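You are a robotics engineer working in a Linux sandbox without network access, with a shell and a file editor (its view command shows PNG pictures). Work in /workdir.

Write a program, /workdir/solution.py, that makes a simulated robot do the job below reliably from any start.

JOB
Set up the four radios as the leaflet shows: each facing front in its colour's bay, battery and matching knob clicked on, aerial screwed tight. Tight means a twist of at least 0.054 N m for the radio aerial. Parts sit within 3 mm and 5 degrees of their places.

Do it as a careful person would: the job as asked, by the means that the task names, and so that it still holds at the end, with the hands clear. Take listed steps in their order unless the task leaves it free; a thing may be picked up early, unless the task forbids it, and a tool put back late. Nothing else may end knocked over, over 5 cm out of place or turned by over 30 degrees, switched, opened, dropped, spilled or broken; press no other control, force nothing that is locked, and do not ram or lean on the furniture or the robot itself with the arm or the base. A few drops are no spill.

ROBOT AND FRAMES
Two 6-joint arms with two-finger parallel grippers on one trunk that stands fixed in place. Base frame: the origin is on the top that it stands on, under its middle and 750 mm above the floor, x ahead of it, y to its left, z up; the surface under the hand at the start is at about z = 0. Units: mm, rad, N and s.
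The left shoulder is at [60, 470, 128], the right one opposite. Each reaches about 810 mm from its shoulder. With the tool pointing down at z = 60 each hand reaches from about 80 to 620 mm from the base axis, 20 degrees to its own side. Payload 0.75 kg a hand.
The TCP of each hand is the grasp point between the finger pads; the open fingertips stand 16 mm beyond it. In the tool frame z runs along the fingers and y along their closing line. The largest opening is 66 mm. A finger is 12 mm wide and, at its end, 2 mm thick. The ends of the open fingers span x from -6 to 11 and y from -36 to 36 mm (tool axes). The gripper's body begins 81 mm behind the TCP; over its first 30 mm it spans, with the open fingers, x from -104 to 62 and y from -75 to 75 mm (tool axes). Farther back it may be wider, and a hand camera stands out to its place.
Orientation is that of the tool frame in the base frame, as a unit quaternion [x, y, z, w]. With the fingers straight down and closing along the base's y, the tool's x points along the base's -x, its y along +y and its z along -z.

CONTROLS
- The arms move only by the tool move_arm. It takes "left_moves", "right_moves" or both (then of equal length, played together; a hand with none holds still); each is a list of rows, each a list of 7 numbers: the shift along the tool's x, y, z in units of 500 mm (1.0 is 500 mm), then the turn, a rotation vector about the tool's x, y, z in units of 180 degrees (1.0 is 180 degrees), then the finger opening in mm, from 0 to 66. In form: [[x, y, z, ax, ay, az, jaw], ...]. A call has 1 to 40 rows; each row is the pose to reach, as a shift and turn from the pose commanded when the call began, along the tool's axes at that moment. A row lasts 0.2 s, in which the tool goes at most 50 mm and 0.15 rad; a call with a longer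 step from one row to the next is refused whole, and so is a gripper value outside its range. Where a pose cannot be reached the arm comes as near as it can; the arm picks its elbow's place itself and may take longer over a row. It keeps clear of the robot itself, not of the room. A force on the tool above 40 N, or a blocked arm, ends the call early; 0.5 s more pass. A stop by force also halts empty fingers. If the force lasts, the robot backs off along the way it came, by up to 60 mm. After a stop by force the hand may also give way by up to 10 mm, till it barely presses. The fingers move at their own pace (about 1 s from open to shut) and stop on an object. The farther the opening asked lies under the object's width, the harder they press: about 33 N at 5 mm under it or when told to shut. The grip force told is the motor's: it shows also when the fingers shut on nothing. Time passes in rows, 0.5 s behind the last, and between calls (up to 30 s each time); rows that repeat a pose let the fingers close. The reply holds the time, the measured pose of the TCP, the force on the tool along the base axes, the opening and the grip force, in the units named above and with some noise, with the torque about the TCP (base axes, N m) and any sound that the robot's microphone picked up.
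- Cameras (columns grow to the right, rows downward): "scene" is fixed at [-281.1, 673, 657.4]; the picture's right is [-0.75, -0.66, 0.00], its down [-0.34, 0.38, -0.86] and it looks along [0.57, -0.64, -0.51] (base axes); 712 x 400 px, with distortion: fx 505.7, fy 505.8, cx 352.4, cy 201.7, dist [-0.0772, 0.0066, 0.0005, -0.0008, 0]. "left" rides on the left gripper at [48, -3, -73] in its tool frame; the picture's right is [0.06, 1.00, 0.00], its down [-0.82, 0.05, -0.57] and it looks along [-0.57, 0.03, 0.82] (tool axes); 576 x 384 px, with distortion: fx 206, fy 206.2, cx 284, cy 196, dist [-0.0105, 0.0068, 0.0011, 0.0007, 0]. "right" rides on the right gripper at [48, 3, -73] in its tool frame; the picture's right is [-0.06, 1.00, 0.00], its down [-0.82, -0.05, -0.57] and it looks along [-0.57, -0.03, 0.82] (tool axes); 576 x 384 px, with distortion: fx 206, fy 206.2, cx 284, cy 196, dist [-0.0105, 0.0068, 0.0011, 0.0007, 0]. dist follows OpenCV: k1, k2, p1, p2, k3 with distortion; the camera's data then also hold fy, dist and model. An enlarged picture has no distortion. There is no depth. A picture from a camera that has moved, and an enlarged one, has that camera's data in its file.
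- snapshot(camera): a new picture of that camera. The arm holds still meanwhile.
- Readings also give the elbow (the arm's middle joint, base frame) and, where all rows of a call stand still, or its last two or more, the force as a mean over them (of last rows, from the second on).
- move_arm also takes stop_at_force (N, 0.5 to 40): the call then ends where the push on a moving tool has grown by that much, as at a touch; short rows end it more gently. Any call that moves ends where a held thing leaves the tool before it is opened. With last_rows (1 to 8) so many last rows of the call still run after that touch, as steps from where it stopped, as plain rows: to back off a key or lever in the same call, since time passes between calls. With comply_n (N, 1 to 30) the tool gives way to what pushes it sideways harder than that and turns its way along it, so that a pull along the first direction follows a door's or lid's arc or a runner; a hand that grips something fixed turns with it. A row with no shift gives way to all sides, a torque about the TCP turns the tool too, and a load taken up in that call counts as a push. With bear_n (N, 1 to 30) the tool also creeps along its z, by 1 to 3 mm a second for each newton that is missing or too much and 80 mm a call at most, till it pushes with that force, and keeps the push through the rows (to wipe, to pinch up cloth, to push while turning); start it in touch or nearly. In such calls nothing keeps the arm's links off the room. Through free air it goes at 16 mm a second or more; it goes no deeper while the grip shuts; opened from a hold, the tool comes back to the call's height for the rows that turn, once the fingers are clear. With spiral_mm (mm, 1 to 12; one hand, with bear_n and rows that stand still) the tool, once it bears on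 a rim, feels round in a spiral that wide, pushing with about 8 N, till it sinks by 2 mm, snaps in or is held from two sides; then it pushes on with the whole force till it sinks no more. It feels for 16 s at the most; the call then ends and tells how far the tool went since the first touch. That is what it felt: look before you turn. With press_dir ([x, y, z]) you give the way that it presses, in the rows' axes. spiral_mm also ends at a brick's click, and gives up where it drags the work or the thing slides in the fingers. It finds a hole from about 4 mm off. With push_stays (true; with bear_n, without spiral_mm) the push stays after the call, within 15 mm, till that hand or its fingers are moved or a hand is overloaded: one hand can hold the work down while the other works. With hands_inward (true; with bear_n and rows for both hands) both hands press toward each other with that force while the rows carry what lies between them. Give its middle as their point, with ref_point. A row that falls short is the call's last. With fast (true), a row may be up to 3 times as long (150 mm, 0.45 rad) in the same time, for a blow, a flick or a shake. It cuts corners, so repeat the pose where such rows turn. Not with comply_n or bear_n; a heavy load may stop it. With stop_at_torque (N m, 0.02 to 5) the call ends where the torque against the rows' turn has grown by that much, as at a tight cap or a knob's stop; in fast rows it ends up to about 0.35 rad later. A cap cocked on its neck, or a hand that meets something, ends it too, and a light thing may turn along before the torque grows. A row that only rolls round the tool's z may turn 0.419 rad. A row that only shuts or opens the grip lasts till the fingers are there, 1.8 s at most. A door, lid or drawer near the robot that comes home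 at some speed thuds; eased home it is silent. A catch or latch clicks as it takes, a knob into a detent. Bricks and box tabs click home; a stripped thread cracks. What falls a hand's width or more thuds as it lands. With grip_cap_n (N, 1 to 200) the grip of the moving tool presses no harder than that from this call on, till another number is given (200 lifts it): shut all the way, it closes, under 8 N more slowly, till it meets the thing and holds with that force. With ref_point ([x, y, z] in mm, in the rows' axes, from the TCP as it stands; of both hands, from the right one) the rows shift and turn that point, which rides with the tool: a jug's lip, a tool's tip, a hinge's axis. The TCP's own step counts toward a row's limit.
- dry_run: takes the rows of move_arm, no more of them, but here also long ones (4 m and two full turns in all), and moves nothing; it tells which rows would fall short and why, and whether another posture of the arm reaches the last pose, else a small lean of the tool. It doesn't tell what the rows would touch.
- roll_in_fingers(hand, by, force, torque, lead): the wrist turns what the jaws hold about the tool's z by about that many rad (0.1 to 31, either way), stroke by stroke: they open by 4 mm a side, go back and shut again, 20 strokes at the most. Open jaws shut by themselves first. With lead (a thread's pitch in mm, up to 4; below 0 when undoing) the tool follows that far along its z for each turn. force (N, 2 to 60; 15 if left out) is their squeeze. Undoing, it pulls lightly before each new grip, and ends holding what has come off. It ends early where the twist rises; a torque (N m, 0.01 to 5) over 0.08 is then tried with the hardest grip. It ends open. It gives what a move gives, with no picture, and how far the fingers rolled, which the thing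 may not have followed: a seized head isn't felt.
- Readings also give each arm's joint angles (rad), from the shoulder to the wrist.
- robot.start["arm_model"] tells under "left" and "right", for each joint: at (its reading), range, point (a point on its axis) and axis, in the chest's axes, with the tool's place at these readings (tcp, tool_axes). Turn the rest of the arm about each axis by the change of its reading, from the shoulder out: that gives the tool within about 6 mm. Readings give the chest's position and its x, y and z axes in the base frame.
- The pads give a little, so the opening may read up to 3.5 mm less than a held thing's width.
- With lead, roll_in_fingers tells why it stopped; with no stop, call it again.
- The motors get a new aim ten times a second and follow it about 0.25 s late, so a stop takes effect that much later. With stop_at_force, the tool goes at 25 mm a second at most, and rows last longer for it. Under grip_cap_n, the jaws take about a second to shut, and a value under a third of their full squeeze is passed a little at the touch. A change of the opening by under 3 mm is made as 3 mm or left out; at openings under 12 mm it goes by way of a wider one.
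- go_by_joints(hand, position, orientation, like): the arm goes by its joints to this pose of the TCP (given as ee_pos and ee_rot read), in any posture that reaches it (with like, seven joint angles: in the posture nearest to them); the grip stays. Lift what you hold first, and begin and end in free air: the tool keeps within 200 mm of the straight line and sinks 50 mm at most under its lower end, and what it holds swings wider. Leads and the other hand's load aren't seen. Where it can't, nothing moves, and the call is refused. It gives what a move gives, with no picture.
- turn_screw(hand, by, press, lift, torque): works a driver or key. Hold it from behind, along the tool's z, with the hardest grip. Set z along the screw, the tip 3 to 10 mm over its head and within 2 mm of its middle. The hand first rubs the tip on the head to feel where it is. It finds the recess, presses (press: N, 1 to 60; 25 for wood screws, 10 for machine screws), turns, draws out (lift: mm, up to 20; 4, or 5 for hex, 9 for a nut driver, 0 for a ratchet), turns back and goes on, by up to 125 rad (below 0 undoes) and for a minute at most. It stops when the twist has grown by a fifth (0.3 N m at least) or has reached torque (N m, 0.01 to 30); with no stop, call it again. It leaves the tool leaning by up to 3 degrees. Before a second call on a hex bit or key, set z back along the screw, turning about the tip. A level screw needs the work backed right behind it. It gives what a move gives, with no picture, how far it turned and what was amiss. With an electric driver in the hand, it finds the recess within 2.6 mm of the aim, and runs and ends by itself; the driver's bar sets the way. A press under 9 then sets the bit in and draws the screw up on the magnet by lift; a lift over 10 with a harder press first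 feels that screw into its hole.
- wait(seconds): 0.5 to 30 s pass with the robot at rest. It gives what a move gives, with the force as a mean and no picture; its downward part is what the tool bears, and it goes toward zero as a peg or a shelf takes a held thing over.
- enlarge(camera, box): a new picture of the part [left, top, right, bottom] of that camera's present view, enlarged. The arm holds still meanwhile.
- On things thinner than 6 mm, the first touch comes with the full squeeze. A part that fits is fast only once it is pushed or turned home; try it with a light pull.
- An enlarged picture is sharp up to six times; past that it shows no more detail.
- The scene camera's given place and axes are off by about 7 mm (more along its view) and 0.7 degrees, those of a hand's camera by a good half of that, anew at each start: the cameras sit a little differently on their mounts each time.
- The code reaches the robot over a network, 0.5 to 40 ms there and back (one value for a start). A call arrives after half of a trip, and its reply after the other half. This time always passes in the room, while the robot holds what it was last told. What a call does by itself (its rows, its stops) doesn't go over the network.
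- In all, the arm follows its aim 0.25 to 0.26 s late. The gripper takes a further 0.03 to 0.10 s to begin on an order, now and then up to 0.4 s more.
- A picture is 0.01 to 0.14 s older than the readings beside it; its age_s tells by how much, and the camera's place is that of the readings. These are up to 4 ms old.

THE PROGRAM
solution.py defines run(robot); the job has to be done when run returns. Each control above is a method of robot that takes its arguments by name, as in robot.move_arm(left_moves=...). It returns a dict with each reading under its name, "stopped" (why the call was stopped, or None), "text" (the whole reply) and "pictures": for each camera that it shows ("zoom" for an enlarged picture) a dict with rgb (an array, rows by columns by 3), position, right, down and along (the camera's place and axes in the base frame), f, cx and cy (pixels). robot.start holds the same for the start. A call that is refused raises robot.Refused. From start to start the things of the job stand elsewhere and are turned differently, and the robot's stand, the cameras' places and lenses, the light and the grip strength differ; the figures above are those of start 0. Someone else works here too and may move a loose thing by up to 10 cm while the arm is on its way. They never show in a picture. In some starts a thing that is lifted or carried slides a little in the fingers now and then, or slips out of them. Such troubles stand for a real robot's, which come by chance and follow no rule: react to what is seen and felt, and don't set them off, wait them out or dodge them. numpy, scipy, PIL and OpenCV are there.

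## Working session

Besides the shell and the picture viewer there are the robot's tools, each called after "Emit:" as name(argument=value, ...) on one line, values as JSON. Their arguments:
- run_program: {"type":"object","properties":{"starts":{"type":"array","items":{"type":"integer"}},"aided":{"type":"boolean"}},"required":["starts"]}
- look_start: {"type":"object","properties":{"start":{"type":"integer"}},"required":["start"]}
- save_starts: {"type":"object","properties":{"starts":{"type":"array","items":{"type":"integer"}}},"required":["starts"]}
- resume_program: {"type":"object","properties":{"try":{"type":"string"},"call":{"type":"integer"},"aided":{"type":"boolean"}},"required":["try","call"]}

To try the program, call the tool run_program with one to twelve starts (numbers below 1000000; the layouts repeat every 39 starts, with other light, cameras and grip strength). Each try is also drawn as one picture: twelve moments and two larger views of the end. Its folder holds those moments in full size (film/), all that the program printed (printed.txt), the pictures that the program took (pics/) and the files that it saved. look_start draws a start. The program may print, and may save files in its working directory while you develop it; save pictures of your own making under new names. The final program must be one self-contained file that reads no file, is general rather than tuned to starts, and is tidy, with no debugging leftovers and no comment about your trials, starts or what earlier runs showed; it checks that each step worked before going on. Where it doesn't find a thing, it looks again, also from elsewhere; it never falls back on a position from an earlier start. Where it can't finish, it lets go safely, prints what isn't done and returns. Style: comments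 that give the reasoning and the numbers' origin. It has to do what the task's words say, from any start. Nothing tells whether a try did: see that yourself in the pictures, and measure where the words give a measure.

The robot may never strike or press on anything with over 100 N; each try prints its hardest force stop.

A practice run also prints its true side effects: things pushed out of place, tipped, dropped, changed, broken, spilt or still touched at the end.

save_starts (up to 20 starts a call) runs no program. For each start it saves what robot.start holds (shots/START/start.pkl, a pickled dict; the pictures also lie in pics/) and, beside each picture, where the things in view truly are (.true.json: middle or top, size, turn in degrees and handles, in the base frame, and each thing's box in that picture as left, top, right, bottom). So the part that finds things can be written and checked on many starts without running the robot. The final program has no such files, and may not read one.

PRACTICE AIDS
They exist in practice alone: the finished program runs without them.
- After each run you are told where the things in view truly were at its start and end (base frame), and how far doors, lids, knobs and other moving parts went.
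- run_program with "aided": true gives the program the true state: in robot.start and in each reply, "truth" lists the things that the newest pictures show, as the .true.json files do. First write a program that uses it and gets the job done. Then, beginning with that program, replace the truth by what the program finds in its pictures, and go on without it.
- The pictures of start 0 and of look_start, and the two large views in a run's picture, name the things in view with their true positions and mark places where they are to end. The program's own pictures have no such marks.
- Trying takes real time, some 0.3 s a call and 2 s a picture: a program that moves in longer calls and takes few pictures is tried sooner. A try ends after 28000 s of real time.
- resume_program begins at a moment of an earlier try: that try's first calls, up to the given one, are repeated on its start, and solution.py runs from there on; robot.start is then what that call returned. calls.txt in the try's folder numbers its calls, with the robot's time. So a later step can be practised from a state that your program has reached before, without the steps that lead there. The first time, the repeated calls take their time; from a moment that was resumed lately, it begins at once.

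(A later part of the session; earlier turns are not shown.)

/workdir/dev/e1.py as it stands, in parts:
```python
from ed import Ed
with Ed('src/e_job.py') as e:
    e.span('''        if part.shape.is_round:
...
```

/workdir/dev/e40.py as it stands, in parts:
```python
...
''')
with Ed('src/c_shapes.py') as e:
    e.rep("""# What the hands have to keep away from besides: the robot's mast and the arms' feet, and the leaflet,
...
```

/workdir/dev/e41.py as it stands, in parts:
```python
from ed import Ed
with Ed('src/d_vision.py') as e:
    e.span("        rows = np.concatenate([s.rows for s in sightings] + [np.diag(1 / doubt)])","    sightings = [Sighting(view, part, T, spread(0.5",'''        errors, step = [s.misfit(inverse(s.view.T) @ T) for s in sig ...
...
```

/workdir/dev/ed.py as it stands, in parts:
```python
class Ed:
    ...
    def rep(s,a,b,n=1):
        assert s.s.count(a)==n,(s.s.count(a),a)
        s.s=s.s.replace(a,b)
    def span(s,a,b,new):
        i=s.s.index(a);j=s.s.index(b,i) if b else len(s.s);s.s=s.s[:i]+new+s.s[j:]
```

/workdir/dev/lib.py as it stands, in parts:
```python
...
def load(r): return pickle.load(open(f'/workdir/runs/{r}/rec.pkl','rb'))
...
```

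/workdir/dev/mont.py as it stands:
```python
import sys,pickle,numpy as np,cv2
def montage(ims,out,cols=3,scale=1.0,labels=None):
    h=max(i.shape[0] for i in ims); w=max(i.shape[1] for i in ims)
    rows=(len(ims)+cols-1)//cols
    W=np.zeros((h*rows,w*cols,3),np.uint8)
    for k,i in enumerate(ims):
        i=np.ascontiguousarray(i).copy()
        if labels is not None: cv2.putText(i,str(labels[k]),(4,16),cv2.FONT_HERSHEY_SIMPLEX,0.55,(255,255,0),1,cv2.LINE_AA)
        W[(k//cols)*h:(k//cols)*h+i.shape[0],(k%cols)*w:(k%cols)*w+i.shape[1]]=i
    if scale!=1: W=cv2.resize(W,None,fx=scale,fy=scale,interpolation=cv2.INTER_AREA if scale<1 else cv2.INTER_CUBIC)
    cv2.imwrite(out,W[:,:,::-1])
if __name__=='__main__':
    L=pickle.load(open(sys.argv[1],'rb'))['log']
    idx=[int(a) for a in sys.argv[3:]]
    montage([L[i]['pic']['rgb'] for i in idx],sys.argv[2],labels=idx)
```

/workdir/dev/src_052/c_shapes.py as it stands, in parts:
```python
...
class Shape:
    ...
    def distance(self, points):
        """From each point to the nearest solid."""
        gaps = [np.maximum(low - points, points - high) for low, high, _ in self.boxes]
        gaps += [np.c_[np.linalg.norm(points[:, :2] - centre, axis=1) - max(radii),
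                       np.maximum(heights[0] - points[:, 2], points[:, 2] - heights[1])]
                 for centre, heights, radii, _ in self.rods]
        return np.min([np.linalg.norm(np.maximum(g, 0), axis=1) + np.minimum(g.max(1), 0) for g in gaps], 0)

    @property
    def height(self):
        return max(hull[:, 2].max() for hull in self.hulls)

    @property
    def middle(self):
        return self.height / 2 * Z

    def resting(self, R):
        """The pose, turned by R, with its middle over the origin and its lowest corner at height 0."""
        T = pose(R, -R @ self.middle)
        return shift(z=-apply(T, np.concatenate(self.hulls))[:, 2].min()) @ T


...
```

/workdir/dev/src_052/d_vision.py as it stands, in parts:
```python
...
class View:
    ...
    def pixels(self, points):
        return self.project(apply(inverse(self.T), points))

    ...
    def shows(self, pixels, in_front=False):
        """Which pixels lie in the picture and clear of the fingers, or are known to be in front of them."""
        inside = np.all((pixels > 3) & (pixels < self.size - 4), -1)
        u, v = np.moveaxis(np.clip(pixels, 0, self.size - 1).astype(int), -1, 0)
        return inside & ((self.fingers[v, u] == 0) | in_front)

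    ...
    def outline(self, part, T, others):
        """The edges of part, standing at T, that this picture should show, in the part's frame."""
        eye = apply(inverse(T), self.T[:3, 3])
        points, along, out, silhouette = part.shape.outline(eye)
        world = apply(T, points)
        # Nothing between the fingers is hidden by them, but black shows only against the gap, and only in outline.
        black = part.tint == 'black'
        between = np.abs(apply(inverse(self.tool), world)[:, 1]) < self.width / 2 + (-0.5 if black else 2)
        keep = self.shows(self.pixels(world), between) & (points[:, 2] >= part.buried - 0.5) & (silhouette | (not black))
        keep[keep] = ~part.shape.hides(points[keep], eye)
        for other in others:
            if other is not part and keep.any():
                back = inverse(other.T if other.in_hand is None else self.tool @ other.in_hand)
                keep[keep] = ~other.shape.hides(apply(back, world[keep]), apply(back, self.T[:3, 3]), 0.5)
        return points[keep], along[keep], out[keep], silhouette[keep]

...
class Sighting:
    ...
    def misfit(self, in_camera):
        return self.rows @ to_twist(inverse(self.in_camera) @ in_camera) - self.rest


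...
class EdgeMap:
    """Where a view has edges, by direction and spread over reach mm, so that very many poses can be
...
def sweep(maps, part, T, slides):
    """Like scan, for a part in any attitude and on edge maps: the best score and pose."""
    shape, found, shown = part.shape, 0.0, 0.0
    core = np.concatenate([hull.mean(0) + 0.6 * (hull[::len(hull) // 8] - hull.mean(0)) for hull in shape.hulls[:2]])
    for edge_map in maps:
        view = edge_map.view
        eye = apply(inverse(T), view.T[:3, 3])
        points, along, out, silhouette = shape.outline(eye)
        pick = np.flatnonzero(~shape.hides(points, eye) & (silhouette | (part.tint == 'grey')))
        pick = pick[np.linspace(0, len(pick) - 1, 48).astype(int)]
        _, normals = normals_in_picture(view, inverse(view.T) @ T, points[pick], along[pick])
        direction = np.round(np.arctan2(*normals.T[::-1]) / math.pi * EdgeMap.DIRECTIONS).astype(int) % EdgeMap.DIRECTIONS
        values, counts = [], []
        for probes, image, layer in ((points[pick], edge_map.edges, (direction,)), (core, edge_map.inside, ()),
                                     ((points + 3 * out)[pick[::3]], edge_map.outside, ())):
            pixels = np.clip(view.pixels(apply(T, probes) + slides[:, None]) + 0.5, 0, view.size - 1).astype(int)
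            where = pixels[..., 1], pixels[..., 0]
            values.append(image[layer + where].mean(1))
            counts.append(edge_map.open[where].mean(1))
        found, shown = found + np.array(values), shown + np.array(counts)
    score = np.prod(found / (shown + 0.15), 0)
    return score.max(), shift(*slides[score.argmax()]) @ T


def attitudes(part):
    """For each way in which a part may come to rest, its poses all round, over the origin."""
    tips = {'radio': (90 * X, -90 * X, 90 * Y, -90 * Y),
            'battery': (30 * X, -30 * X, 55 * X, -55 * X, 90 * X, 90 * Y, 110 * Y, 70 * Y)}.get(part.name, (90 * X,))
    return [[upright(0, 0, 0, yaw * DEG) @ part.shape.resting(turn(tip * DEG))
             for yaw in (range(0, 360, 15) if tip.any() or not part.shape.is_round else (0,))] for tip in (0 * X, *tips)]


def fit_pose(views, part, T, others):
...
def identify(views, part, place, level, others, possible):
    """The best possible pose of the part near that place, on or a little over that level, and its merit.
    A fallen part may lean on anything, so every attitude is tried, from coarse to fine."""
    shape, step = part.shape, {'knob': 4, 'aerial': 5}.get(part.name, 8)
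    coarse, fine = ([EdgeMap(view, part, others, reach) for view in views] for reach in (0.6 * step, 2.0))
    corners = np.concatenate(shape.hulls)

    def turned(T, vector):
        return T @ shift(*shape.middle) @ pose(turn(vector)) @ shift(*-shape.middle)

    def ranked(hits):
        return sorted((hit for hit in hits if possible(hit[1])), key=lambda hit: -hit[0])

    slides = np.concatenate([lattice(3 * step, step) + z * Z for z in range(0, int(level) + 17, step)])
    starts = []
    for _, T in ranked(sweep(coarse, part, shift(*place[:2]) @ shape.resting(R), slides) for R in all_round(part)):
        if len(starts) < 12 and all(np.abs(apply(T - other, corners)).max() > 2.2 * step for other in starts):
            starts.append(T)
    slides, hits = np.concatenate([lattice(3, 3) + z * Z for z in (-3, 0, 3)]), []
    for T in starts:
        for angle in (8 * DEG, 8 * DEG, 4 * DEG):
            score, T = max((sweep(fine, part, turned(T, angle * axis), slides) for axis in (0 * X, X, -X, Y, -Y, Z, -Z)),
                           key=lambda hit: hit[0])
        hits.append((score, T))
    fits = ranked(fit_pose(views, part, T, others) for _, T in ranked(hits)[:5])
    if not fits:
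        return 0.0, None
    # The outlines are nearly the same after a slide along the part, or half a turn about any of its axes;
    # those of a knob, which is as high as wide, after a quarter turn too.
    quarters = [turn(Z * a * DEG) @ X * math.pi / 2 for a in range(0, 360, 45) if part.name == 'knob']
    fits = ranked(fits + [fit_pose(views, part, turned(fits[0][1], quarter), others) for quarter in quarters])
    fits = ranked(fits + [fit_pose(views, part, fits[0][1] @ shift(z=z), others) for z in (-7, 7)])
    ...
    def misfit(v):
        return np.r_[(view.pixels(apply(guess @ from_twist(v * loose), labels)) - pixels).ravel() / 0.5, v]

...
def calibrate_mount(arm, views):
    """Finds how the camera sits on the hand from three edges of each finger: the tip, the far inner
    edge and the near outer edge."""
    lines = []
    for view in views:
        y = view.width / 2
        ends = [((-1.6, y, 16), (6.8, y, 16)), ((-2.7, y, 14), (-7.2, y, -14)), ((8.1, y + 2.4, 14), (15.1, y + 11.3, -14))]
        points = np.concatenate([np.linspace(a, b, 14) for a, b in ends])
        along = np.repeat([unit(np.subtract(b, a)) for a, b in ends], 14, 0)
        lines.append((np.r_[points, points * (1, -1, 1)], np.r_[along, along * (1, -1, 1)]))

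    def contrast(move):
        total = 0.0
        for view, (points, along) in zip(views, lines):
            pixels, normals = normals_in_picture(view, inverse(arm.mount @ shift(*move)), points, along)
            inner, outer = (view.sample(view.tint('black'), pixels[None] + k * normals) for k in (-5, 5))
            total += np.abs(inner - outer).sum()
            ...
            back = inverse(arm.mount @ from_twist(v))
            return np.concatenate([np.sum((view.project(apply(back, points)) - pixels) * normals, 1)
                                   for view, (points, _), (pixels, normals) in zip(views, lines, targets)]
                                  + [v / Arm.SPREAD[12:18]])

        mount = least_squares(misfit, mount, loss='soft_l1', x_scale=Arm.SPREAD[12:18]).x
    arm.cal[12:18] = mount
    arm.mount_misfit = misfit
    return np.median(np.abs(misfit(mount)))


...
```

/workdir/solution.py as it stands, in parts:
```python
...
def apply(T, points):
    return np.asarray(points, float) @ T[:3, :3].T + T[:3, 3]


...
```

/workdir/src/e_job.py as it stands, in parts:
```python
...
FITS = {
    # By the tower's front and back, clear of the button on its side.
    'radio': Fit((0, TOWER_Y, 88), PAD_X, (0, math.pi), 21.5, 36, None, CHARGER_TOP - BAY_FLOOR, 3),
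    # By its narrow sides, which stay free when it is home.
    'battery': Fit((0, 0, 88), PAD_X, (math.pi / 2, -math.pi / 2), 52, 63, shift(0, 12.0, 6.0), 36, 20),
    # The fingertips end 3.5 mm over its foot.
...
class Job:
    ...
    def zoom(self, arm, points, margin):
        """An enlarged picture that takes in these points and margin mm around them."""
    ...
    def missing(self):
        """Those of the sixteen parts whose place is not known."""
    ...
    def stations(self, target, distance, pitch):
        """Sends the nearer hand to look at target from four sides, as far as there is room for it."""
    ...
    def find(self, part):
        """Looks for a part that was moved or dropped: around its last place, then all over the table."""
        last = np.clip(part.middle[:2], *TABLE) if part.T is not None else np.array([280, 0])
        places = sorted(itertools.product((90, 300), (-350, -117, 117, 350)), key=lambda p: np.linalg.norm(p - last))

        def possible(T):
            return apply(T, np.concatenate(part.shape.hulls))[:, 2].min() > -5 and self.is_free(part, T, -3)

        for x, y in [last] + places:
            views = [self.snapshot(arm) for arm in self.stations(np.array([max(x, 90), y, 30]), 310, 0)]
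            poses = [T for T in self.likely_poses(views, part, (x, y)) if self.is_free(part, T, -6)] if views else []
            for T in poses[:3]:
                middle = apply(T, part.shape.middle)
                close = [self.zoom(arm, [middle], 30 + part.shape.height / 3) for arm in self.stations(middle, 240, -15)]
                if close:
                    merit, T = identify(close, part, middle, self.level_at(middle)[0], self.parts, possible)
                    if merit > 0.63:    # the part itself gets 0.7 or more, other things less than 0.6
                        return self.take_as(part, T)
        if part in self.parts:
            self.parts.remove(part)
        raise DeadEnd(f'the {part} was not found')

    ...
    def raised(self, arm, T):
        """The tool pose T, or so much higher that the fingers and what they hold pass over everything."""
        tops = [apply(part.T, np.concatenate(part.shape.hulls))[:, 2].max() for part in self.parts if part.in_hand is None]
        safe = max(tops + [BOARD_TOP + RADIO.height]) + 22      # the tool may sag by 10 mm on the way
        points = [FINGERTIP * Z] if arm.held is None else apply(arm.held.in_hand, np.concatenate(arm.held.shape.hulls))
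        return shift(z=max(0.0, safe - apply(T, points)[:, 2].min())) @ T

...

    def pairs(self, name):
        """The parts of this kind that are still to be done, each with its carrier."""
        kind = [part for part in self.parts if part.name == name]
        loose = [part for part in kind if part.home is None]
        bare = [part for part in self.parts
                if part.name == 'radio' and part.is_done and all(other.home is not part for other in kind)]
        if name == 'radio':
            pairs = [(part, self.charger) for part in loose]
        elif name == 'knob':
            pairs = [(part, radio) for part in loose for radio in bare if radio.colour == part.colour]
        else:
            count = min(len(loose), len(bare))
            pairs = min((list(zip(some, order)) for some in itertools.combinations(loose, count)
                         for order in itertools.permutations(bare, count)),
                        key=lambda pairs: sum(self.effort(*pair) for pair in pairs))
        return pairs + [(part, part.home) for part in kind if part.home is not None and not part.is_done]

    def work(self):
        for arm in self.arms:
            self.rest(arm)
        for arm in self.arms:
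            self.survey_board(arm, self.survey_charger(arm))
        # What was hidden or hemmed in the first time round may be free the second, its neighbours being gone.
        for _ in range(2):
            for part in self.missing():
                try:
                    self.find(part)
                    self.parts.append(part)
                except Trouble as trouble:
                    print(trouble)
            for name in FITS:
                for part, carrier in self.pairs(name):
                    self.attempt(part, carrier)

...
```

```bash
cd /workdir/dev; cat > e2.py <<'E'
from ed import Ed
with Ed('src/e_job.py') as e:
    e.span('''    def pairs(self, name):''','''        if name == 'radio':
            pairs''','''    def pairs(self, name, in_order):
        """The parts of this kind that are still to be done, each with its carrier. If in_order, a radio
        that lacks an earlier part waits for it, since the later ones would be in the fingers' way."""
        kind = [part for part in self.parts if part.name == name]
        loose = [part for part in kind if part.home is None]
        earlier = list(FITS).index(name) - 1 if in_order else 0
        bare = [part for part in self.parts
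                if part.name == 'radio' and part.is_done and all(other.home is not part for other in kind)
                and sum(other.home is part and other.is_done for other in self.parts) >= earlier]
''')
    e.rep('''        for _ in range(2):
            for part in self.missing():''','''        for in_order in (True, False):
            for part in self.missing():''')
    e.rep("self.pairs(name):","self.pairs(name, in_order):")
    e.rep('''                close = [self.zoom(arm, [middle], 30 + part.shape.height / 3) for arm in self.stations(middle, 240, -15)]
''','''                close = [self.zoom(arm, [middle], 30 + part.shape.height / 3)
                         for arm in self.stations(middle, 240, -15)]
''')
    e.rep('''        tops = [apply(part.T, np.concatenate(part.shape.hulls))[:, 2].max() for part in self.parts if part.in_hand is None]
''','''        tops = [apply(part.T, part.shape.corners)[:, 2].max() for part in self.parts if part.in_hand is None]
''')
with Ed('src/c_shapes.py') as e:
    e.rep('''    @property
    def height(self):
        return max(hull[:, 2].max() for hull in self.hulls)
''','''    @property
    def corners(self):
        return np.concatenate(self.hulls)

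    @property
    def height(self):
        return self.corners[:, 2].max()
''')
    e.rep("apply(T, np.concatenate(self.hulls))","apply(T, self.corners)")
with Ed('src/d_vision.py') as e:
    e.rep('''        keep = self.shows(self.pixels(world), between) & (points[:, 2] >= part.buried - 0.5) & (silhouette | (not black))
''','''        keep = self.shows(self.pixels(world), between) & (silhouette | (not black))
        keep &= points[:, 2] >= part.buried - 0.5
''')
    e.rep('''        direction = np.round(np.arctan2(*normals.T[::-1]) / math.pi * EdgeMap.DIRECTIONS).astype(int) % EdgeMap.DIRECTIONS
''','''        half_turns = np.arctan2(*normals.T[::-1]) / math.pi
        direction = np.round(half_turns * EdgeMap.DIRECTIONS).astype(int) % EdgeMap.DIRECTIONS
''')
    e.rep('''             for yaw in (range(0, 360, 15) if tip.any() or not part.shape.is_round else (0,))] for tip in (0 * X, *tips)]
''','''             for yaw in (range(0, 360, 15) if tip.any() or not part.shape.is_round else (0,))]
            for tip in (0 * X, *tips)]
''')
    e.rep('''            score, T = max((sweep(fine, part, turned(T, angle * axis), slides) for axis in (0 * X, X, -X, Y, -Y, Z, -Z)),
                           key=lambda hit: hit[0])
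''','''            score, T = max((sweep(fine, part, turned(T, angle * axis), slides)
                            for axis in (0 * X, X, -X, Y, -Y, Z, -Z)), key=lambda hit: hit[0])
''')
    e.rep('''        ends = [((-1.6, y, 16), (6.8, y, 16)), ((-2.7, y, 14), (-7.2, y, -14)), ((8.1, y + 2.4, 14), (15.1, y + 11.3, -14))]
''','''        ends = [((-1.6, y, 16), (6.8, y, 16)), ((-2.7, y, 14), (-7.2, y, -14)),
                ((8.1, y + 2.4, 14), (15.1, y + 11.3, -14))]
''')
    e.rep("    corners = np.concatenate(shape.hulls)\n","")
    e.rep("apply(T - other, corners)","apply(T - other, shape.corners)")
    e.rep("    return np.median(np.abs(misfit(mount)))\n","")
E
python e2.py; cd ..; sed -i 's/np.concatenate(part.shape.hulls)/part.shape.corners/; s/np.concatenate(arm.held.shape.hulls)/arm.held.shape.corners/' src/e_job.py; grep -n "hulls" src/*.py; awk 'length>120{print FILENAME": "FNR": "length}' src/*.py; dev/build.sh
python - <<'E'
import ast,re,collections
src=open('/workdir/solution.py').read();t=ast.parse(src)
words=collections.Counter(re.findall(r'\w+',src))
for n in ast.walk(t):
    if isinstance(n,(ast.FunctionDef,ast.ClassDef)) and words[n.name]<2 and not n.name.startswith('__'): print('unused',n.name)
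    if isinstance(n,ast.FunctionDef):
        used={m.id for m in ast.walk(n) if isinstance(m,ast.Name) and isinstance(m.ctx,ast.Load)}
        for a in n.args.args:
            if a.arg not in used and a.arg!='self': print('unused arg',n.name,a.arg)
        for m in ast.walk(n):
            if isinstance(m,ast.Name) and isinstance(m.ctx,ast.Store) and m.id not in used and m.id!='_': print('unused var',n.name,m.id)
for n in t.body:
    if isinstance(n,ast.Assign):
        for m in ast.walk(n):
            if isinstance(m,ast.Name) and isinstance(m.ctx,ast.Store) and words[m.id]<2: print('unused const',m.id)
att=collections.Counter(m.attr for m in ast.walk(t) if isinstance(m,ast.Attribute) and isinstance(m.ctx,ast.Load))
for m in ast.walk(t):
    if isinstance(m,ast.Attribute) and isinstance(m.ctx,ast.Store) and not att[m.attr]: print('unused attr',m.attr)
E
```

```text
src/c_shapes.py:12:        self.hulls = []                     # each solid's corners
src/c_shapes.py:28:        self.hulls.append(np.array(list(itertools.product(*zip(low, high)))))
src/c_shapes.py:40:        self.hulls.append(np.array([(x, y, z) + turn(Z * angle * DEG) @ X * radius
src/c_shapes.py:111:        return np.concatenate(self.hulls)
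src/d_vision.py:269:            for hull in other.shape.hulls if other is not part and other.tint else ():
src/d_vision.py:294:    core = np.concatenate([hull.mean(0) + 0.6 * (hull[::len(hull) // 8] - hull.mean(0)) for hull in shape.hulls[:2]])
2169 solution.py
```

```bash
cd /workdir/dev; cat > tq.py <<'E'
from lib import *
# twist read at each torque stop, against the twist read in the free strokes before it
for d in sorted(glob.glob('/workdir/runs/'+sys.argv[1]+'*')):
    st,log,_=load(os.path.basename(d));out=[];free=[];stops=[]
    for n,k,r in log:
        if 'stop_at_torque' in k:
            s='left' if 'left_moves' in k else 'right';tq=r[s+'_wrist_torque'][2]
            (stops if 'torque' in (r['stopped'] or '') else free).append(tq)
        elif n=='move_arm' and stops and any(v[-1][-1]==66 for kk,v in k.items() if kk.endswith('moves')):
            out.append('%.2f|'%np.median(free)+','.join('%.2f'%x for x in stops));free=[];stops=[]
    print(os.path.basename(d),out)
st,log,_=load('053_start172')
print([r['text'] for n,k,r in log if 'stop_at_torque' in k and r['stopped']][0])
print(log[-1][2]['truth'][-3:])
E
python tq.py 053
```

```text
053_start166 ['0.03|-0.08,-0.11', '0.01|-0.11,-0.13', '0.01|-0.15,-0.09', '0.01|-0.11,-0.11']
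053_start167 ['0.06|-0.09,-0.10', '0.03|-0.12,-0.12', '0.03|-0.07,-0.10', '0.01|-0.11,-0.10']
053_start168 ['0.04|-0.05,-0.12', '0.00|-0.13,-0.13', '0.03|-0.10,-0.10', '0.00|-0.12,-0.06']
053_start169 ['0.02|-0.13,-0.11', '0.01|-0.13,-0.14', '0.03|-0.10,-0.10', '0.01|-0.13,-0.07']
053_start170 ['0.03|-0.09,-0.11', '0.01|-0.09,-0.11', '0.00|-0.08,-0.10', '0.02|-0.11,-0.10']
053_start171 ['0.00|-0.09,-0.09', '0.01|-0.06,-0.14', '0.00|-0.11,-0.11', '0.02|0.00,-0.12']
053_start172 ['0.01|-0.07,-0.12', '0.01|-0.07,-0.12', '0.00|-0.12,-0.13', '0.03|-0.12,-0.16']
053_start173 ['0.01|-0.08,-0.13', '0.00|-0.10,-0.13', '0.02|-0.10,-0.07', '0.02|-0.10,-0.11']
053_start174 ['0.03|-0.10,-0.11', '0.04|-0.09,-0.12', '0.03|-0.10,-0.09', '0.01|-0.11,-0.11']
053_start175 ['0.00|-0.06,-0.10', '0.02|-0.10,-0.11', '0.01|-0.09,-0.10', '0.02|-0.10,-0.10']
053_start195 ['0.03|-0.01,-0.08', '-0.01|-0.09,-0.14', '0.03|-0.13,-0.11', '0.01|-0.13,-0.09']
053_start196 ['0.02|0.01,-0.09', '0.00|-0.14,-0.13', '0.03|-0.08,-0.08', '0.05|-0.13,-0.11']
time_s: 834.5
left_ee_pos: [287.8, 433.8, 293.7]
left_ee_rot: [0.01, 1.0, 0.003, 0.002]
left_wrist_force: [-0.6, -1.1, 0.3]
left_wrist_torque: [0.02, 0.07, 0.02]
left_gripper_width: 65.5
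left_grasp_force: 0.0
left_joint angles: [0.166, -0.401, 0.0, 1.751, -0.007, 1.791, 0.143]
left_elbow: [-2.0, 479.9, 427.1]
right_ee_pos: [294.9, -35.0, 153.9]
right_ee_rot: [0.953, 0.302, 0.01, 0.005]
right_wrist_force: [0.7, 1.7, -1.0]
right_wrist_torque: [-0.06, 0.08, -0.07]
right_gripper_width: 12.9
right_grasp_force: 33.3
right_joint angles: [1.084, 0.487, 0.0, 1.122, -0.021, 1.524, -2.672]
right_elbow: [149.9, -299.0, 365.1]
right joints allow a turn about the tool's z of: [5.585, -0.349]
chest position: [-0.0, 0.1, 128.0]
chest axes: [[1.0, 0.0, 0.0], [0.0, 1.0, 0.0], [0.0, 0.0, 1.0]]
stopped in row 3 (right hand): the torque grew by the amount asked; the commanded pose is now the measured one
[{'name': 'radio aerial', 'centre': [296.0, -35.0, 141.0], 'size': [14.0, 14.0, 62.0], 'yaw': -149.0, 'tilt': 0, 'foot_top_z': [110.0, 172.0]}, {'name': 'radio battery', 'centre': [320.0, 29.0, 64.0], 'size': [52.0, 17.0, 92.0], 'yaw': -92.0, 'tilt': 0, 'foot_top_z': [18.0, 110.0]}, {'name': 'blue channel knob', 'centre': [291.0, -139.0, 119.0], 'size': [17.0, 17.0, 17.0], 'yaw': -135.0, 'tilt': 0, 'foot_top_z': [110.0, 127.0]}]
```

```bash
cd /workdir; cp -r src dev/src_055; cp solution.py dev/final_055.py; grep -n -i "truth\|pickle\|open(\|hook\|debug\|start [0-9]\|trial" solution.py; md5sum solution.py
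```

```text
6baf215f51ba3508627734854c03203b  solution.py
```

Emit:
run_program(starts=[20,21,22,23,24,25,26,27,28,29])

```text
start 20: the program ran to its end; ended at 1202 s after 913 calls; force stops 0; side effects: none; picture: runs/055_start20/film.png
truly, at the start (base frame, mm): radio charger middle [264.0, -21.0, 17.0], turned 49.0 degrees; red crew radio middle [354.0, -369.0, 63.0], turned -116.0 degrees; yellow crew radio middle [367.0, 372.0, 63.0], turned -90.0 degrees; green crew radio middle [355.0, -236.0, 63.0], turned -106.0 degrees; blue crew radio middle [367.0, 252.0, 63.0], turned -90.0 degrees; radio battery middle [297.0, -372.0, 55.0], turned -90.0 degrees; radio aerial middle [223.0, -344.0, 40.0], turned -90.0 degrees; radio battery middle [297.0, 372.0, 55.0], turned -90.0 degrees; yellow channel knob middle [231.0, 205.0, 18.0], turned 164.0 degrees; radio aerial middle [223.0, 400.0, 40.0], turned -90.0 degrees; radio battery middle [297.0, -252.0, 55.0], turned -90.0 degrees; green channel knob middle [213.0, -399.0, 18.0], turned 125.0 degrees; radio aerial middle [223.0, -224.0, 40.0], turned -90.0 degrees; radio battery middle [297.0, 252.0, 55.0], turned -90.0 degrees; blue channel knob middle [223.0, -280.0, 18.0], turned -90.0 degrees; radio aerial middle [223.0, 280.0, 40.0], turned -90.0 degrees
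truly, at the end (base frame, mm): radio charger middle [264.0, -21.0, 17.0], turned 49.0 degrees; red crew radio middle [177.0, -100.0, 66.0], turned 50.0 degrees; yellow crew radio middle [228.0, -41.0, 66.0], turned 50.0 degrees; green crew radio middle [279.0, 18.0, 66.0], turned 50.0 degrees; blue crew radio middle [330.0, 77.0, 66.0], turned 50.0 degrees; radio battery middle [219.0, -34.0, 64.0], turned 50.0 degrees; red channel knob middle [193.0, -96.0, 119.0], turned -37.0 degrees; radio aerial middle [227.0, -57.0, 141.0], turned 9.0 degrees; radio battery middle [321.0, 84.0, 64.0], turned 50.0 degrees; yellow channel knob middle [243.0, -37.0, 119.0], turned 2.0 degrees; radio aerial middle [278.0, 2.0, 141.0], turned 84.0 degrees; radio battery middle [168.0, -93.0, 64.0], turned 50.0 degrees; green channel knob middle [294.0, 22.0, 119.0], turned -124.0 degrees; radio aerial middle [176.0, -116.0, 141.0], turned -5.0 degrees; radio battery middle [270.0, 25.0, 64.0], turned 51.0 degrees; blue channel knob middle [345.0, 82.0, 119.0], turned 178.0 degrees
All four radios are set up.

start 21: the program ran to its end; ended at 2267 s after 1450 calls; force stops 0; side effects: none; picture: runs/055_start21/film.png
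truly, at the start (base frame, mm): radio charger middle [227.0, 46.0, 17.0], turned 97.0 degrees; red crew radio middle [360.0, -312.0, 63.0], turned -176.0 degrees; yellow crew radio middle [365.0, 390.0, 63.0], turned -135.0 degrees; green crew radio middle [367.0, -202.0, 63.0], turned -90.0 degrees; blue crew radio middle [367.0, 292.0, 63.0], turned -93.0 degrees; radio battery middle [297.0, -322.0, 55.0], turned -90.0 degrees; red channel knob middle [228.0, 392.0, 18.0], turned -93.0 degrees; radio aerial middle [223.0, -294.0, 40.0], turned -90.0 degrees; radio battery middle [303.0, 416.0, 55.0], turned -93.0 degrees; yellow channel knob middle [212.0, 258.0, 18.0], turned -10.0 degrees; radio aerial middle [231.0, 448.0, 40.0], turned -93.0 degrees; radio battery middle [297.0, -202.0, 55.0], turned -90.0 degrees; green channel knob middle [223.0, -350.0, 18.0], turned -90.0 degrees; radio aerial middle [223.0, -174.0, 40.0], turned -90.0 degrees; radio battery middle [296.0, 296.0, 55.0], turned -93.0 degrees; blue channel knob middle [216.0, -214.0, 18.0], turned 166.0 degrees
truly, at the end (base frame, mm): radio charger middle [227.0, 46.0, 17.0], turned 97.0 degrees; red crew radio middle [227.0, -72.0, 66.0], turned 98.0 degrees; yellow crew radio middle [217.0, 6.0, 66.0], turned 97.0 degrees; green crew radio middle [208.0, 83.0, 66.0], turned 98.0 degrees; blue crew radio middle [199.0, 161.0, 66.0], turned 98.0 degrees; radio battery middle [206.0, 4.0, 64.0], turned 97.0 degrees; red channel knob middle [234.0, -57.0, 119.0], turned 110.0 degrees; radio aerial middle [228.0, -5.0, 141.0], turned 60.0 degrees; radio battery middle [197.0, 82.0, 64.0], turned 98.0 degrees; yellow channel knob middle [225.0, 20.0, 119.0], turned -121.0 degrees;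 radio aerial middle [210.0, 150.0, 141.0], turned 114.0 degrees; radio battery middle [215.0, -73.0, 64.0], turned 98.0 degrees; green channel knob middle [216.0, 98.0, 119.0], turned -82.0 degrees; radio aerial middle [237.0, -83.0, 141.0], turned 42.0 degrees; radio battery middle [188.0, 159.0, 64.0], turned 98.0 degrees; blue channel knob middle [206.0, 175.0, 119.0], turned 32.0 degrees
All four radios are set up.

start 22: the program ran to its end; ended at 1417 s after 1129 calls; force stops 0; side effects: none; picture: runs/055_start22/film.png
truly, at the start (base frame, mm): radio charger middle [247.0, 40.0, 17.0], turned -34.0 degrees; red crew radio middle [351.0, -373.0, 63.0], turned -90.0 degrees; yellow crew radio middle [367.0, 372.0, 63.0], turned -90.0 degrees; green crew radio middle [350.0, -253.0, 63.0], turned -90.0 degrees; blue crew radio middle [367.0, 252.0, 63.0], turned -90.0 degrees; radio battery middle [280.0, -374.0, 55.0], turned -90.0 degrees; red channel knob middle [223.0, 344.0, 18.0], turned -90.0 degrees; radio aerial middle [207.0, -346.0, 40.0], turned -90.0 degrees; radio battery middle [297.0, 372.0, 55.0], turned -90.0 degrees; yellow channel knob middle [212.0, 212.0, 18.0], turned 162.0 degrees; radio aerial middle [223.0, 400.0, 40.0], turned -90.0 degrees; radio battery middle [280.0, -254.0, 55.0], turned -90.0 degrees; green channel knob middle [221.0, -387.0, 18.0], turned -136.0 degrees; radio aerial middle [206.0, -226.0, 40.0], turned -90.0 degrees; radio battery middle [297.0, 252.0, 55.0], turned -90.0 degrees; blue channel knob middle [213.0, -275.0, 18.0], turned -102.0 degrees
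truly, at the end (base frame, mm): radio charger middle [247.0, 40.0, 17.0], turned -34.0 degrees; red crew radio middle [158.0, 117.0, 66.0], turned -33.0 degrees; yellow crew radio middle [223.0, 74.0, 66.0], turned -34.0 degrees; green crew radio middle [287.0, 29.0, 66.0], turned -33.0 degrees; blue crew radio middle [351.0, -15.0, 66.0], turned -33.0 degrees; radio battery middle [357.0, -5.0, 64.0], turned -33.0 degrees; red channel knob middle [164.0, 102.0, 119.0], turned 10.0 degrees; radio aerial middle [336.0, -15.0, 141.0], turned 160.0 degrees; radio battery middle [164.0, 127.0, 64.0], turned -34.0 degrees; yellow channel knob middle [229.0, 59.0, 119.0], turned -68.0 degrees; radio aerial middle [142.0, 117.0, 141.0], turned 0.0 degrees; radio battery middle [293.0, 39.0, 64.0], turned -33.0 degrees; green channel knob middle [293.0, 14.0, 119.0], turned -98.0 degrees; radio aerial middle [271.0, 29.0, 141.0], turned -91.0 degrees; radio battery middle [229.0, 83.0, 64.0], turned -34.0 degrees; blue channel knob middle [357.0, -30.0, 119.0], turned -106.0 degrees
All four radios are set up.

start 23: the program ran to its end; ended at 1139 s after 892 calls; force stops 0; side effects: none; picture: runs/055_start23/film.png
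truly, at the start (base frame, mm): radio charger middle [256.0, -5.0, 17.0], turned -92.0 degrees; red crew radio middle [367.0, -372.0, 63.0], turned -90.0 degrees; yellow crew radio middle [373.0, 365.0, 63.0], turned -89.0 degrees; green crew radio middle [367.0, -252.0, 63.0], turned -90.0 degrees; blue crew radio middle [376.0, 245.0, 63.0], turned -89.0 degrees; radio battery middle [297.0, -372.0, 55.0], turned -90.0 degrees; red channel knob middle [230.0, 334.0, 18.0], turned -89.0 degrees; radio aerial middle [223.0, -344.0, 40.0], turned -90.0 degrees; radio battery middle [303.0, 364.0, 55.0], turned -89.0 degrees; yellow channel knob middle [233.0, 214.0, 18.0], turned -89.0 degrees; radio aerial middle [229.0, 390.0, 40.0], turned -89.0 degrees; radio battery middle [297.0, -252.0, 55.0], turned -90.0 degrees; green channel knob middle [210.0, -419.0, 18.0], turned -7.0 degrees; radio aerial middle [223.0, -224.0, 40.0], turned -90.0 degrees; radio battery middle [306.0, 244.0, 55.0], turned -89.0 degrees; blue channel knob middle [223.0, -280.0, 18.0], turned -90.0 degrees
truly, at the end (base frame, mm): radio charger middle [257.0, -5.0, 17.0], turned -92.0 degrees; red crew radio middle [274.0, 112.0, 66.0], turned -91.0 degrees; yellow crew radio middle [272.0, 33.0, 66.0], turned -91.0 degrees; green crew radio middle [270.0, -45.0, 66.0], turned -91.0 degrees; blue crew radio middle [267.0, -123.0, 66.0], turned -91.0 degrees; radio battery middle [279.0, -123.0, 64.0], turned -91.0 degrees; red channel knob middle [265.0, 98.0, 119.0], turned -44.0 degrees; radio aerial middle [259.0, -110.0, 141.0], turned -128.0 degrees; radio battery middle [285.0, 111.0, 64.0], turned -91.0 degrees; yellow channel knob middle [262.0, 20.0, 119.0], turned -45.0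 degrees; radio aerial middle [265.0, 124.0, 141.0], turned -55.0 degrees; radio battery middle [281.0, -45.0, 64.0], turned -91.0 degrees; green channel knob middle [260.0, -58.0, 119.0], turned -33.0 degrees; radio aerial middle [261.0, -32.0, 141.0], turned -147.0 degrees; radio battery middle [283.0, 33.0, 64.0], turned -91.0 degrees; blue channel knob middle [258.0, -136.0, 119.0], turned -151.0 degrees
All four radios are set up.

start 24: the program ran to its end; ended at 3658 s after 1792 calls; force stops 0; side effects: none; picture: runs/055_start24/film.png
truly, at the start (base frame, mm): radio charger middle [253.0, 5.0, 17.0], turned -86.0 degrees; red crew radio middle [367.0, -372.0, 63.0], turned -90.0 degrees; yellow crew radio middle [352.0, 372.0, 63.0], turned -88.0 degrees; green crew radio middle [367.0, -252.0, 63.0], turned -90.0 degrees; blue crew radio middle [356.0, 252.0, 63.0], turned -88.0 degrees; radio battery middle [297.0, -372.0, 55.0], turned -90.0 degrees; radio aerial middle [223.0, -344.0, 40.0], turned -90.0 degrees; radio battery middle [281.0, 369.0, 55.0], turned -88.0 degrees; yellow channel knob middle [230.0, 218.0, 18.0], turned 21.0 degrees; radio aerial middle [207.0, 394.0, 40.0], turned -88.0 degrees; radio battery middle [297.0, -252.0, 55.0], turned -90.0 degrees; green channel knob middle [223.0, -400.0, 18.0], turned -90.0 degrees; radio aerial middle [223.0, -224.0, 40.0], turned -90.0 degrees; radio battery middle [286.0, 249.0, 55.0], turned -88.0 degrees; blue channel knob middle [223.0, -280.0, 18.0], turned -90.0 degrees; crew radio parts board middle [295.0, -312.0, 12.0], turned -90.0 degrees
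truly, at the end (base frame, mm): radio charger middle [254.0, 5.0, 17.0], turned -86.0 degrees; red crew radio middle [260.0, 123.0, 66.0], turned -85.0 degrees; yellow crew radio middle [265.0, 45.0, 66.0], turned -85.0 degrees; green crew radio middle [270.0, -33.0, 66.0], turned -85.0 degrees; blue crew radio middle [275.0, -110.0, 66.0], turned -85.0 degrees; radio battery middle [286.0, -110.0, 64.0], turned -86.0 degrees; red channel knob middle [252.0, 109.0, 119.0], turned -33.0 degrees; radio aerial middle [260.0, -21.0, 141.0], turned -127.0 degrees; radio battery middle [277.0, 46.0, 64.0], turned -85.0 degrees; yellow channel knob middle [257.0, 31.0, 119.0], turned 71.0 degrees; radio aerial middle [255.0, 57.0, 141.0], turned -51.0 degrees; radio battery middle [282.0, -32.0, 64.0], turned -85.0 degrees; green channel knob middle [262.0, -47.0, 119.0], turned -130.0 degrees; radio aerial middle [265.0, -99.0, 141.0], turned -141.0 degrees; radio battery middle [271.0, 124.0, 64.0], turned -85.0 degrees; blue channel knob middle [267.0, -125.0, 119.0], turned -150.0 degrees
the battery could not be fitted; the battery is not in the fingers any more; the battery was not found
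All four radios are set up.

start 25: the program ran to its end; ended at 1097 s after 858 calls; force stops 0; side effects: none; picture: runs/055_start25/film.png
truly, at the start (base frame, mm): radio charger middle [304.0, -53.0, 17.0], turned -65.0 degrees; red crew radio middle [367.0, -422.0, 63.0], turned -90.0 degrees; yellow crew radio middle [367.0, 322.0, 63.0], turned -90.0 degrees; green crew radio middle [372.0, -313.0, 63.0], turned -12.0 degrees; blue crew radio middle [349.0, 206.0, 63.0], turned 113.0 degrees; radio battery middle [297.0, -422.0, 55.0], turned -90.0 degrees; red channel knob middle [214.0, 287.0, 18.0], turned 50.0 degrees; radio aerial middle [223.0, -394.0, 40.0], turned -90.0 degrees; radio battery middle [297.0, 322.0, 55.0], turned -90.0 degrees; yellow channel knob middle [223.0, 174.0, 18.0], turned -90.0 degrees; radio aerial middle [223.0, 350.0, 40.0], turned -90.0 degrees; radio battery middle [297.0, -302.0, 55.0], turned -90.0 degrees; green channel knob middle [223.0, -450.0, 18.0], turned -90.0 degrees; radio battery middle [297.0, 202.0, 55.0], turned -90.0 degrees; radio aerial middle [223.0, 230.0, 40.0], turned -90.0 degrees; crew radio parts board middle [295.0, -362.0, 12.0], turned -90.0 degrees
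truly, at the end (base frame, mm): radio charger middle [304.0, -53.0, 17.0], turned -65.0 degrees; red crew radio middle [267.0, 59.0, 66.0], turned -64.0 degrees; yellow crew radio middle [300.0, -12.0, 66.0], turned -64.0 degrees; green crew radio middle [333.0, -83.0, 66.0], turned -64.0 degrees; blue crew radio middle [366.0, -153.0, 66.0], turned -64.0 degrees; radio battery middle [376.0, -148.0, 64.0], turned -64.0 degrees; red channel knob middle [265.0, 43.0, 119.0], turned 121.0 degrees; radio aerial middle [352.0, -146.0, 141.0], turned -106.0 degrees; radio battery middle [277.0, 64.0, 64.0], turned -65.0 degrees; yellow channel knob middle [298.0, -28.0, 119.0], turned 0.0 degrees; radio aerial middle [254.0, 66.0, 141.0], turned -26.0 degrees; radio battery middle [343.0, -78.0, 64.0], turned -64.0 degrees; green channel knob middle [331.0, -99.0, 119.0], turned -62.0 degrees; radio aerial middle [319.0, -75.0, 141.0], turned -119.0 degrees; radio battery middle [310.0, -7.0, 64.0], turned -64.0 degrees; blue channel knob middle [363.0, -169.0, 119.0], turned -109.0 degrees
All four radios are set up.

start 26: the program ran to its end; ended at 1109 s after 876 calls; force stops 0; side effects: none; picture: runs/055_start26/film.png
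truly, at the start (base frame, mm): radio charger middle [268.0, -7.0, 17.0], turned -84.0 degrees; red crew radio middle [378.0, -367.0, 63.0], turned -90.0 degrees; yellow crew radio middle [398.0, 369.0, 63.0], turned -140.0 degrees; green crew radio middle [377.0, -247.0, 63.0], turned -90.0 degrees; blue crew radio middle [384.0, 274.0, 63.0], turned 36.0 degrees; radio battery middle [307.0, -367.0, 55.0], turned -90.0 degrees; red channel knob middle [245.0, 354.0, 18.0], turned -122.0 degrees; radio aerial middle [233.0, -340.0, 40.0], turned -90.0 degrees; radio battery middle [311.0, 369.0, 55.0], turned -90.0 degrees; yellow channel knob middle [237.0, 221.0, 18.0], turned -90.0 degrees; radio aerial middle [237.0, 397.0, 40.0], turned -90.0 degrees; radio battery middle [307.0, -247.0, 55.0], turned -90.0 degrees; green channel knob middle [234.0, -396.0, 18.0], turned -90.0 degrees; radio aerial middle [233.0, -220.0, 40.0], turned -90.0 degrees; radio battery middle [311.0, 249.0, 55.0], turned -90.0 degrees; blue channel knob middle [233.0, -276.0, 18.0], turned -90.0 degrees
truly, at the end (base frame, mm): radio charger middle [268.0, -7.0, 17.0], turned -84.0 degrees; red crew radio middle [269.0, 111.0, 66.0], turned -83.0 degrees; yellow crew radio middle [277.0, 33.0, 66.0], turned -83.0 degrees; green crew radio middle [286.0, -44.0, 66.0], turned -83.0 degrees; blue crew radio middle [295.0, -121.0, 66.0], turned -83.0 degrees; radio battery middle [306.0, -120.0, 64.0], turned -83.0 degrees; red channel knob middle [262.0, 97.0, 119.0], turned -70.0 degrees; radio aerial middle [284.0, -110.0, 141.0], turned -122.0 degrees; radio battery middle [280.0, 113.0, 64.0], turned -83.0 degrees; yellow channel knob middle [270.0, 19.0, 119.0], turned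 -23.0 degrees; radio aerial middle [267.0, 45.0, 141.0], turned -65.0 degrees; radio battery middle [297.0, -42.0, 64.0], turned -83.0 degrees; green channel knob middle [279.0, -58.0, 119.0], turned -84.0 degrees; radio aerial middle [275.0, -33.0, 141.0], turned -123.0 degrees; radio battery middle [289.0, 35.0, 64.0], turned -84.0 degrees; blue channel knob middle [287.0, -136.0, 119.0], turned -129.0 degrees
All four radios are set up.

start 27: the program ran to its end; ended at 1234 s after 938 calls; force stops 0; side effects: none; picture: runs/055_start27/film.png
truly, at the start (base frame, mm): radio charger middle [305.0, 2.0, 17.0], turned 77.0 degrees; red crew radio middle [367.0, -372.0, 63.0], turned -90.0 degrees; yellow crew radio middle [364.0, 385.0, 63.0], turned -61.0 degrees; green crew radio middle [367.0, -252.0, 63.0], turned -90.0 degrees; blue crew radio middle [329.0, 257.0, 63.0], turned -44.0 degrees; radio battery middle [297.0, -372.0, 55.0], turned -90.0 degrees; radio aerial middle [223.0, -344.0, 40.0], turned -90.0 degrees; radio battery middle [277.0, 370.0, 55.0], turned -93.0 degrees; yellow channel knob middle [197.0, 225.0, 18.0], turned -93.0 degrees; radio aerial middle [205.0, 401.0, 40.0], turned -93.0 degrees; radio battery middle [297.0, -252.0, 55.0], turned -90.0 degrees; green channel knob middle [223.0, -400.0, 18.0], turned -90.0 degrees; radio aerial middle [223.0, -224.0, 40.0], turned -90.0 degrees; radio battery middle [272.0, 250.0, 55.0], turned -93.0 degrees; blue channel knob middle [223.0, -280.0, 18.0], turned -90.0 degrees; radio aerial middle [199.0, 281.0, 40.0], turned -93.0 degrees
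truly, at the end (base frame, mm): radio charger middle [304.0, 2.0, 17.0], turned 77.0 degrees; red crew radio middle [264.0, -109.0, 66.0], turned 76.0 degrees; yellow crew radio middle [282.0, -33.0, 66.0], turned 77.0 degrees; green crew radio middle [299.0, 43.0, 66.0], turned 77.0 degrees; blue crew radio middle [317.0, 119.0, 66.0], turned 77.0 degrees; radio battery middle [270.0, -30.0, 64.0], turned 77.0 degrees; red channel knob middle [276.0, -98.0, 119.0], turned -31.0 degrees; radio aerial middle [288.0, -47.0, 141.0], turned 54.0 degrees; radio battery middle [288.0, 46.0, 64.0], turned 77.0 degrees; yellow channel knob middle [293.0, -22.0, 119.0], turned 136.0 degrees; radio aerial middle [306.0, 29.0, 141.0], turned 111.0 degrees; radio battery middle [253.0, -106.0, 64.0], turned 76.0 degrees; green channel knob middle [311.0, 54.0, 119.0], turned -117.0 degrees; radio aerial middle [270.0, -123.0, 141.0], turned 24.0 degrees; radio battery middle [306.0, 122.0, 64.0], turned 77.0 degrees; blue channel knob middle [329.0, 130.0, 119.0], turned -165.0 degrees
All four radios are set up.

start 28: the program ran to its end; ended at 1191 s after 943 calls; force stops 0; side effects: none; picture: runs/055_start28/film.png
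truly, at the start (base frame, mm): radio charger middle [287.0, -4.0, 17.0], turned -89.0 degrees; red crew radio middle [353.0, -367.0, 63.0], turned -91.0 degrees; yellow crew radio middle [380.0, 364.0, 63.0], turned -93.0 degrees; green crew radio middle [355.0, -247.0, 63.0], turned -91.0 degrees; blue crew radio middle [373.0, 244.0, 63.0], turned -93.0 degrees; radio battery middle [283.0, -367.0, 55.0], turned -91.0 degrees; red channel knob middle [234.0, 344.0, 18.0], turned -93.0 degrees; radio aerial middle [210.0, -338.0, 40.0], turned -91.0 degrees; radio battery middle [309.0, 368.0, 55.0], turned -93.0 degrees; yellow channel knob middle [222.0, 205.0, 18.0], turned -155.0 degrees; radio battery middle [284.0, -247.0, 55.0], turned -91.0 degrees; green channel knob middle [194.0, -405.0, 18.0], turned -27.0 degrees; radio aerial middle [211.0, -218.0, 40.0], turned -91.0 degrees; radio battery middle [303.0, 248.0, 55.0], turned -93.0 degrees; blue channel knob middle [210.0, -274.0, 18.0], turned -91.0 degrees; radio aerial middle [231.0, 280.0, 40.0], turned -93.0 degrees
truly, at the end (base frame, mm): radio charger middle [287.0, -4.0, 17.0], turned -89.0 degrees; red crew radio middle [299.0, 114.0, 66.0], turned -88.0 degrees; yellow crew radio middle [300.0, 35.0, 66.0], turned -88.0 degrees; green crew radio middle [301.0, -42.0, 66.0], turned -89.0 degrees; blue crew radio middle [302.0, -120.0, 66.0], turned -88.0 degrees; radio battery middle [314.0, -120.0, 64.0], turned -89.0 degrees; red channel knob middle [290.0, 100.0, 119.0], turned -67.0 degrees; radio aerial middle [293.0, -108.0, 141.0], turned -144.0 degrees; radio battery middle [310.0, 114.0, 64.0], turned -89.0 degrees; yellow channel knob middle [291.0, 22.0, 119.0], turned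 -92.0 degrees; radio aerial middle [289.0, 126.0, 141.0], turned -72.0 degrees; radio battery middle [313.0, -42.0, 64.0], turned -89.0 degrees; green channel knob middle [293.0, -56.0, 119.0], turned -56.0 degrees; radio aerial middle [292.0, -30.0, 141.0], turned -144.0 degrees; radio battery middle [311.0, 36.0, 64.0], turned -89.0 degrees; blue channel knob middle [294.0, -134.0, 119.0], turned -151.0 degrees
All four radios are set up.

start 29: the program ran to its end; ended at 1188 s after 910 calls; force stops 0; side effects: none; picture: runs/055_start29/film.png
truly, at the start (base frame, mm): radio charger middle [245.0, 30.0, 17.0], turned 13.0 degrees; red crew radio middle [367.0, -372.0, 63.0], turned -90.0 degrees; yellow crew radio middle [345.0, 364.0, 63.0], turned -89.0 degrees; green crew radio middle [367.0, -252.0, 63.0], turned -90.0 degrees; blue crew radio middle [357.0, 227.0, 63.0], turned -101.0 degrees; radio battery middle [297.0, -372.0, 55.0], turned -90.0 degrees; red channel knob middle [201.0, 335.0, 18.0], turned -89.0 degrees; radio aerial middle [223.0, -344.0, 40.0], turned -90.0 degrees; radio battery middle [274.0, 364.0, 55.0], turned -89.0 degrees; yellow channel knob middle [202.0, 215.0, 18.0], turned -89.0 degrees; radio battery middle [297.0, -252.0, 55.0], turned -90.0 degrees; green channel knob middle [223.0, -400.0, 18.0], turned -90.0 degrees; radio aerial middle [223.0, -224.0, 40.0], turned -90.0 degrees; radio battery middle [275.0, 244.0, 55.0], turned -89.0 degrees; blue channel knob middle [233.0, -260.0, 18.0], turned 21.0 degrees; radio aerial middle [201.0, 271.0, 40.0], turned -89.0 degrees
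truly, at the end (base frame, mm): radio charger middle [245.0, 30.0, 17.0], turned 13.0 degrees; red crew radio middle [128.0, 17.0, 66.0], turned 14.0 degrees; yellow crew radio middle [204.0, 35.0, 66.0], turned 14.0 degrees; green crew radio middle [280.0, 53.0, 66.0], turned 14.0 degrees; blue crew radio middle [356.0, 71.0, 66.0], turned 14.0 degrees; radio battery middle [201.0, 46.0, 64.0], turned 14.0 degrees; red channel knob middle [144.0, 11.0, 119.0], turned 40.0 degrees; radio aerial middle [194.0, 23.0, 141.0], turned -26.0 degrees; radio battery middle [277.0, 64.0, 64.0], turned 15.0 degrees; yellow channel knob middle [219.0, 29.0, 119.0], turned 58.0 degrees; radio aerial middle [270.0, 41.0, 141.0], turned 29.0 degrees; radio battery middle [126.0, 28.0, 64.0], turned 13.0 degrees; green channel knob middle [295.0, 47.0, 119.0], turned -151.0 degrees; radio aerial middle [118.0, 5.0, 141.0], turned -40.0 degrees; radio battery middle [353.0, 82.0, 64.0], turned 14.0 degrees; blue channel knob middle [371.0, 65.0, 119.0], turned -156.0 degrees
All four radios are set up.
```

```bash
cd /workdir; ls runs/055_start24 runs/055_start24/film; ls runs/055_start24/pics | wc -l; ls runs/055_start24/pics | head -12; cat runs/055_start24/printed.txt; head -5 runs/055_start24/calls.txt; cat dev/mont.py
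```

```text
runs/055_start24:
calls.txt
film
film.png
pics
printed.txt
solution.py

runs/055_start24/film:
00_0s.png
01_67s.png
02_170s.png
03_272s.png
04_444s.png
05_758s.png
06_1214s.png
07_1514s.png
08_1887s.png
09_2324s.png
10_3197s.png
11_3658s.png
808
000_left.json
000_left.png
000_right.json
000_right.png
000_scene.json
000_scene.png
005_right.json
005_right.png
007_zoom.json
007_zoom.png
010_zoom.json
010_zoom.png
the battery could not be fitted; the battery is not in the fingers any more; the battery was not found
All four radios are set up.
1 2.2 s move_arm
2 5.8 s move_arm
3 8.6 s move_arm
4 8.7 s snapshot
5 10.2 s move_arm
import sys,pickle,numpy as np,cv2
def montage(ims,out,cols=3,scale=1.0,labels=None):
    h=max(i.shape[0] for i in ims); w=max(i.shape[1] for i in ims)
    rows=(len(ims)+cols-1)//cols
    W=np.zeros((h*rows,w*cols,3),np.uint8)
    for k,i in enumerate(ims):
        i=np.ascontiguousarray(i).copy()
        if labels is not None: cv2.putText(i,str(labels[k]),(4,16),cv2.FONT_HERSHEY_SIMPLEX,0.55,(255,255,0),1,cv2.LINE_AA)
        W[(k//cols)*h:(k//cols)*h+i.shape[0],(k%cols)*w:(k%cols)*w+i.shape[1]]=i
    if scale!=1: W=cv2.resize(W,None,fx=scale,fy=scale,interpolation=cv2.INTER_AREA if scale<1 else cv2.INTER_CUBIC)
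    cv2.imwrite(out,W[:,:,::-1])
if __name__=='__main__':
    L=pickle.load(open(sys.argv[1],'rb'))['log']
    idx=[int(a) for a in sys.argv[3:]]
    montage([L[i]['pic']['rgb'] for i in idx],sys.argv[2],labels=idx)
```

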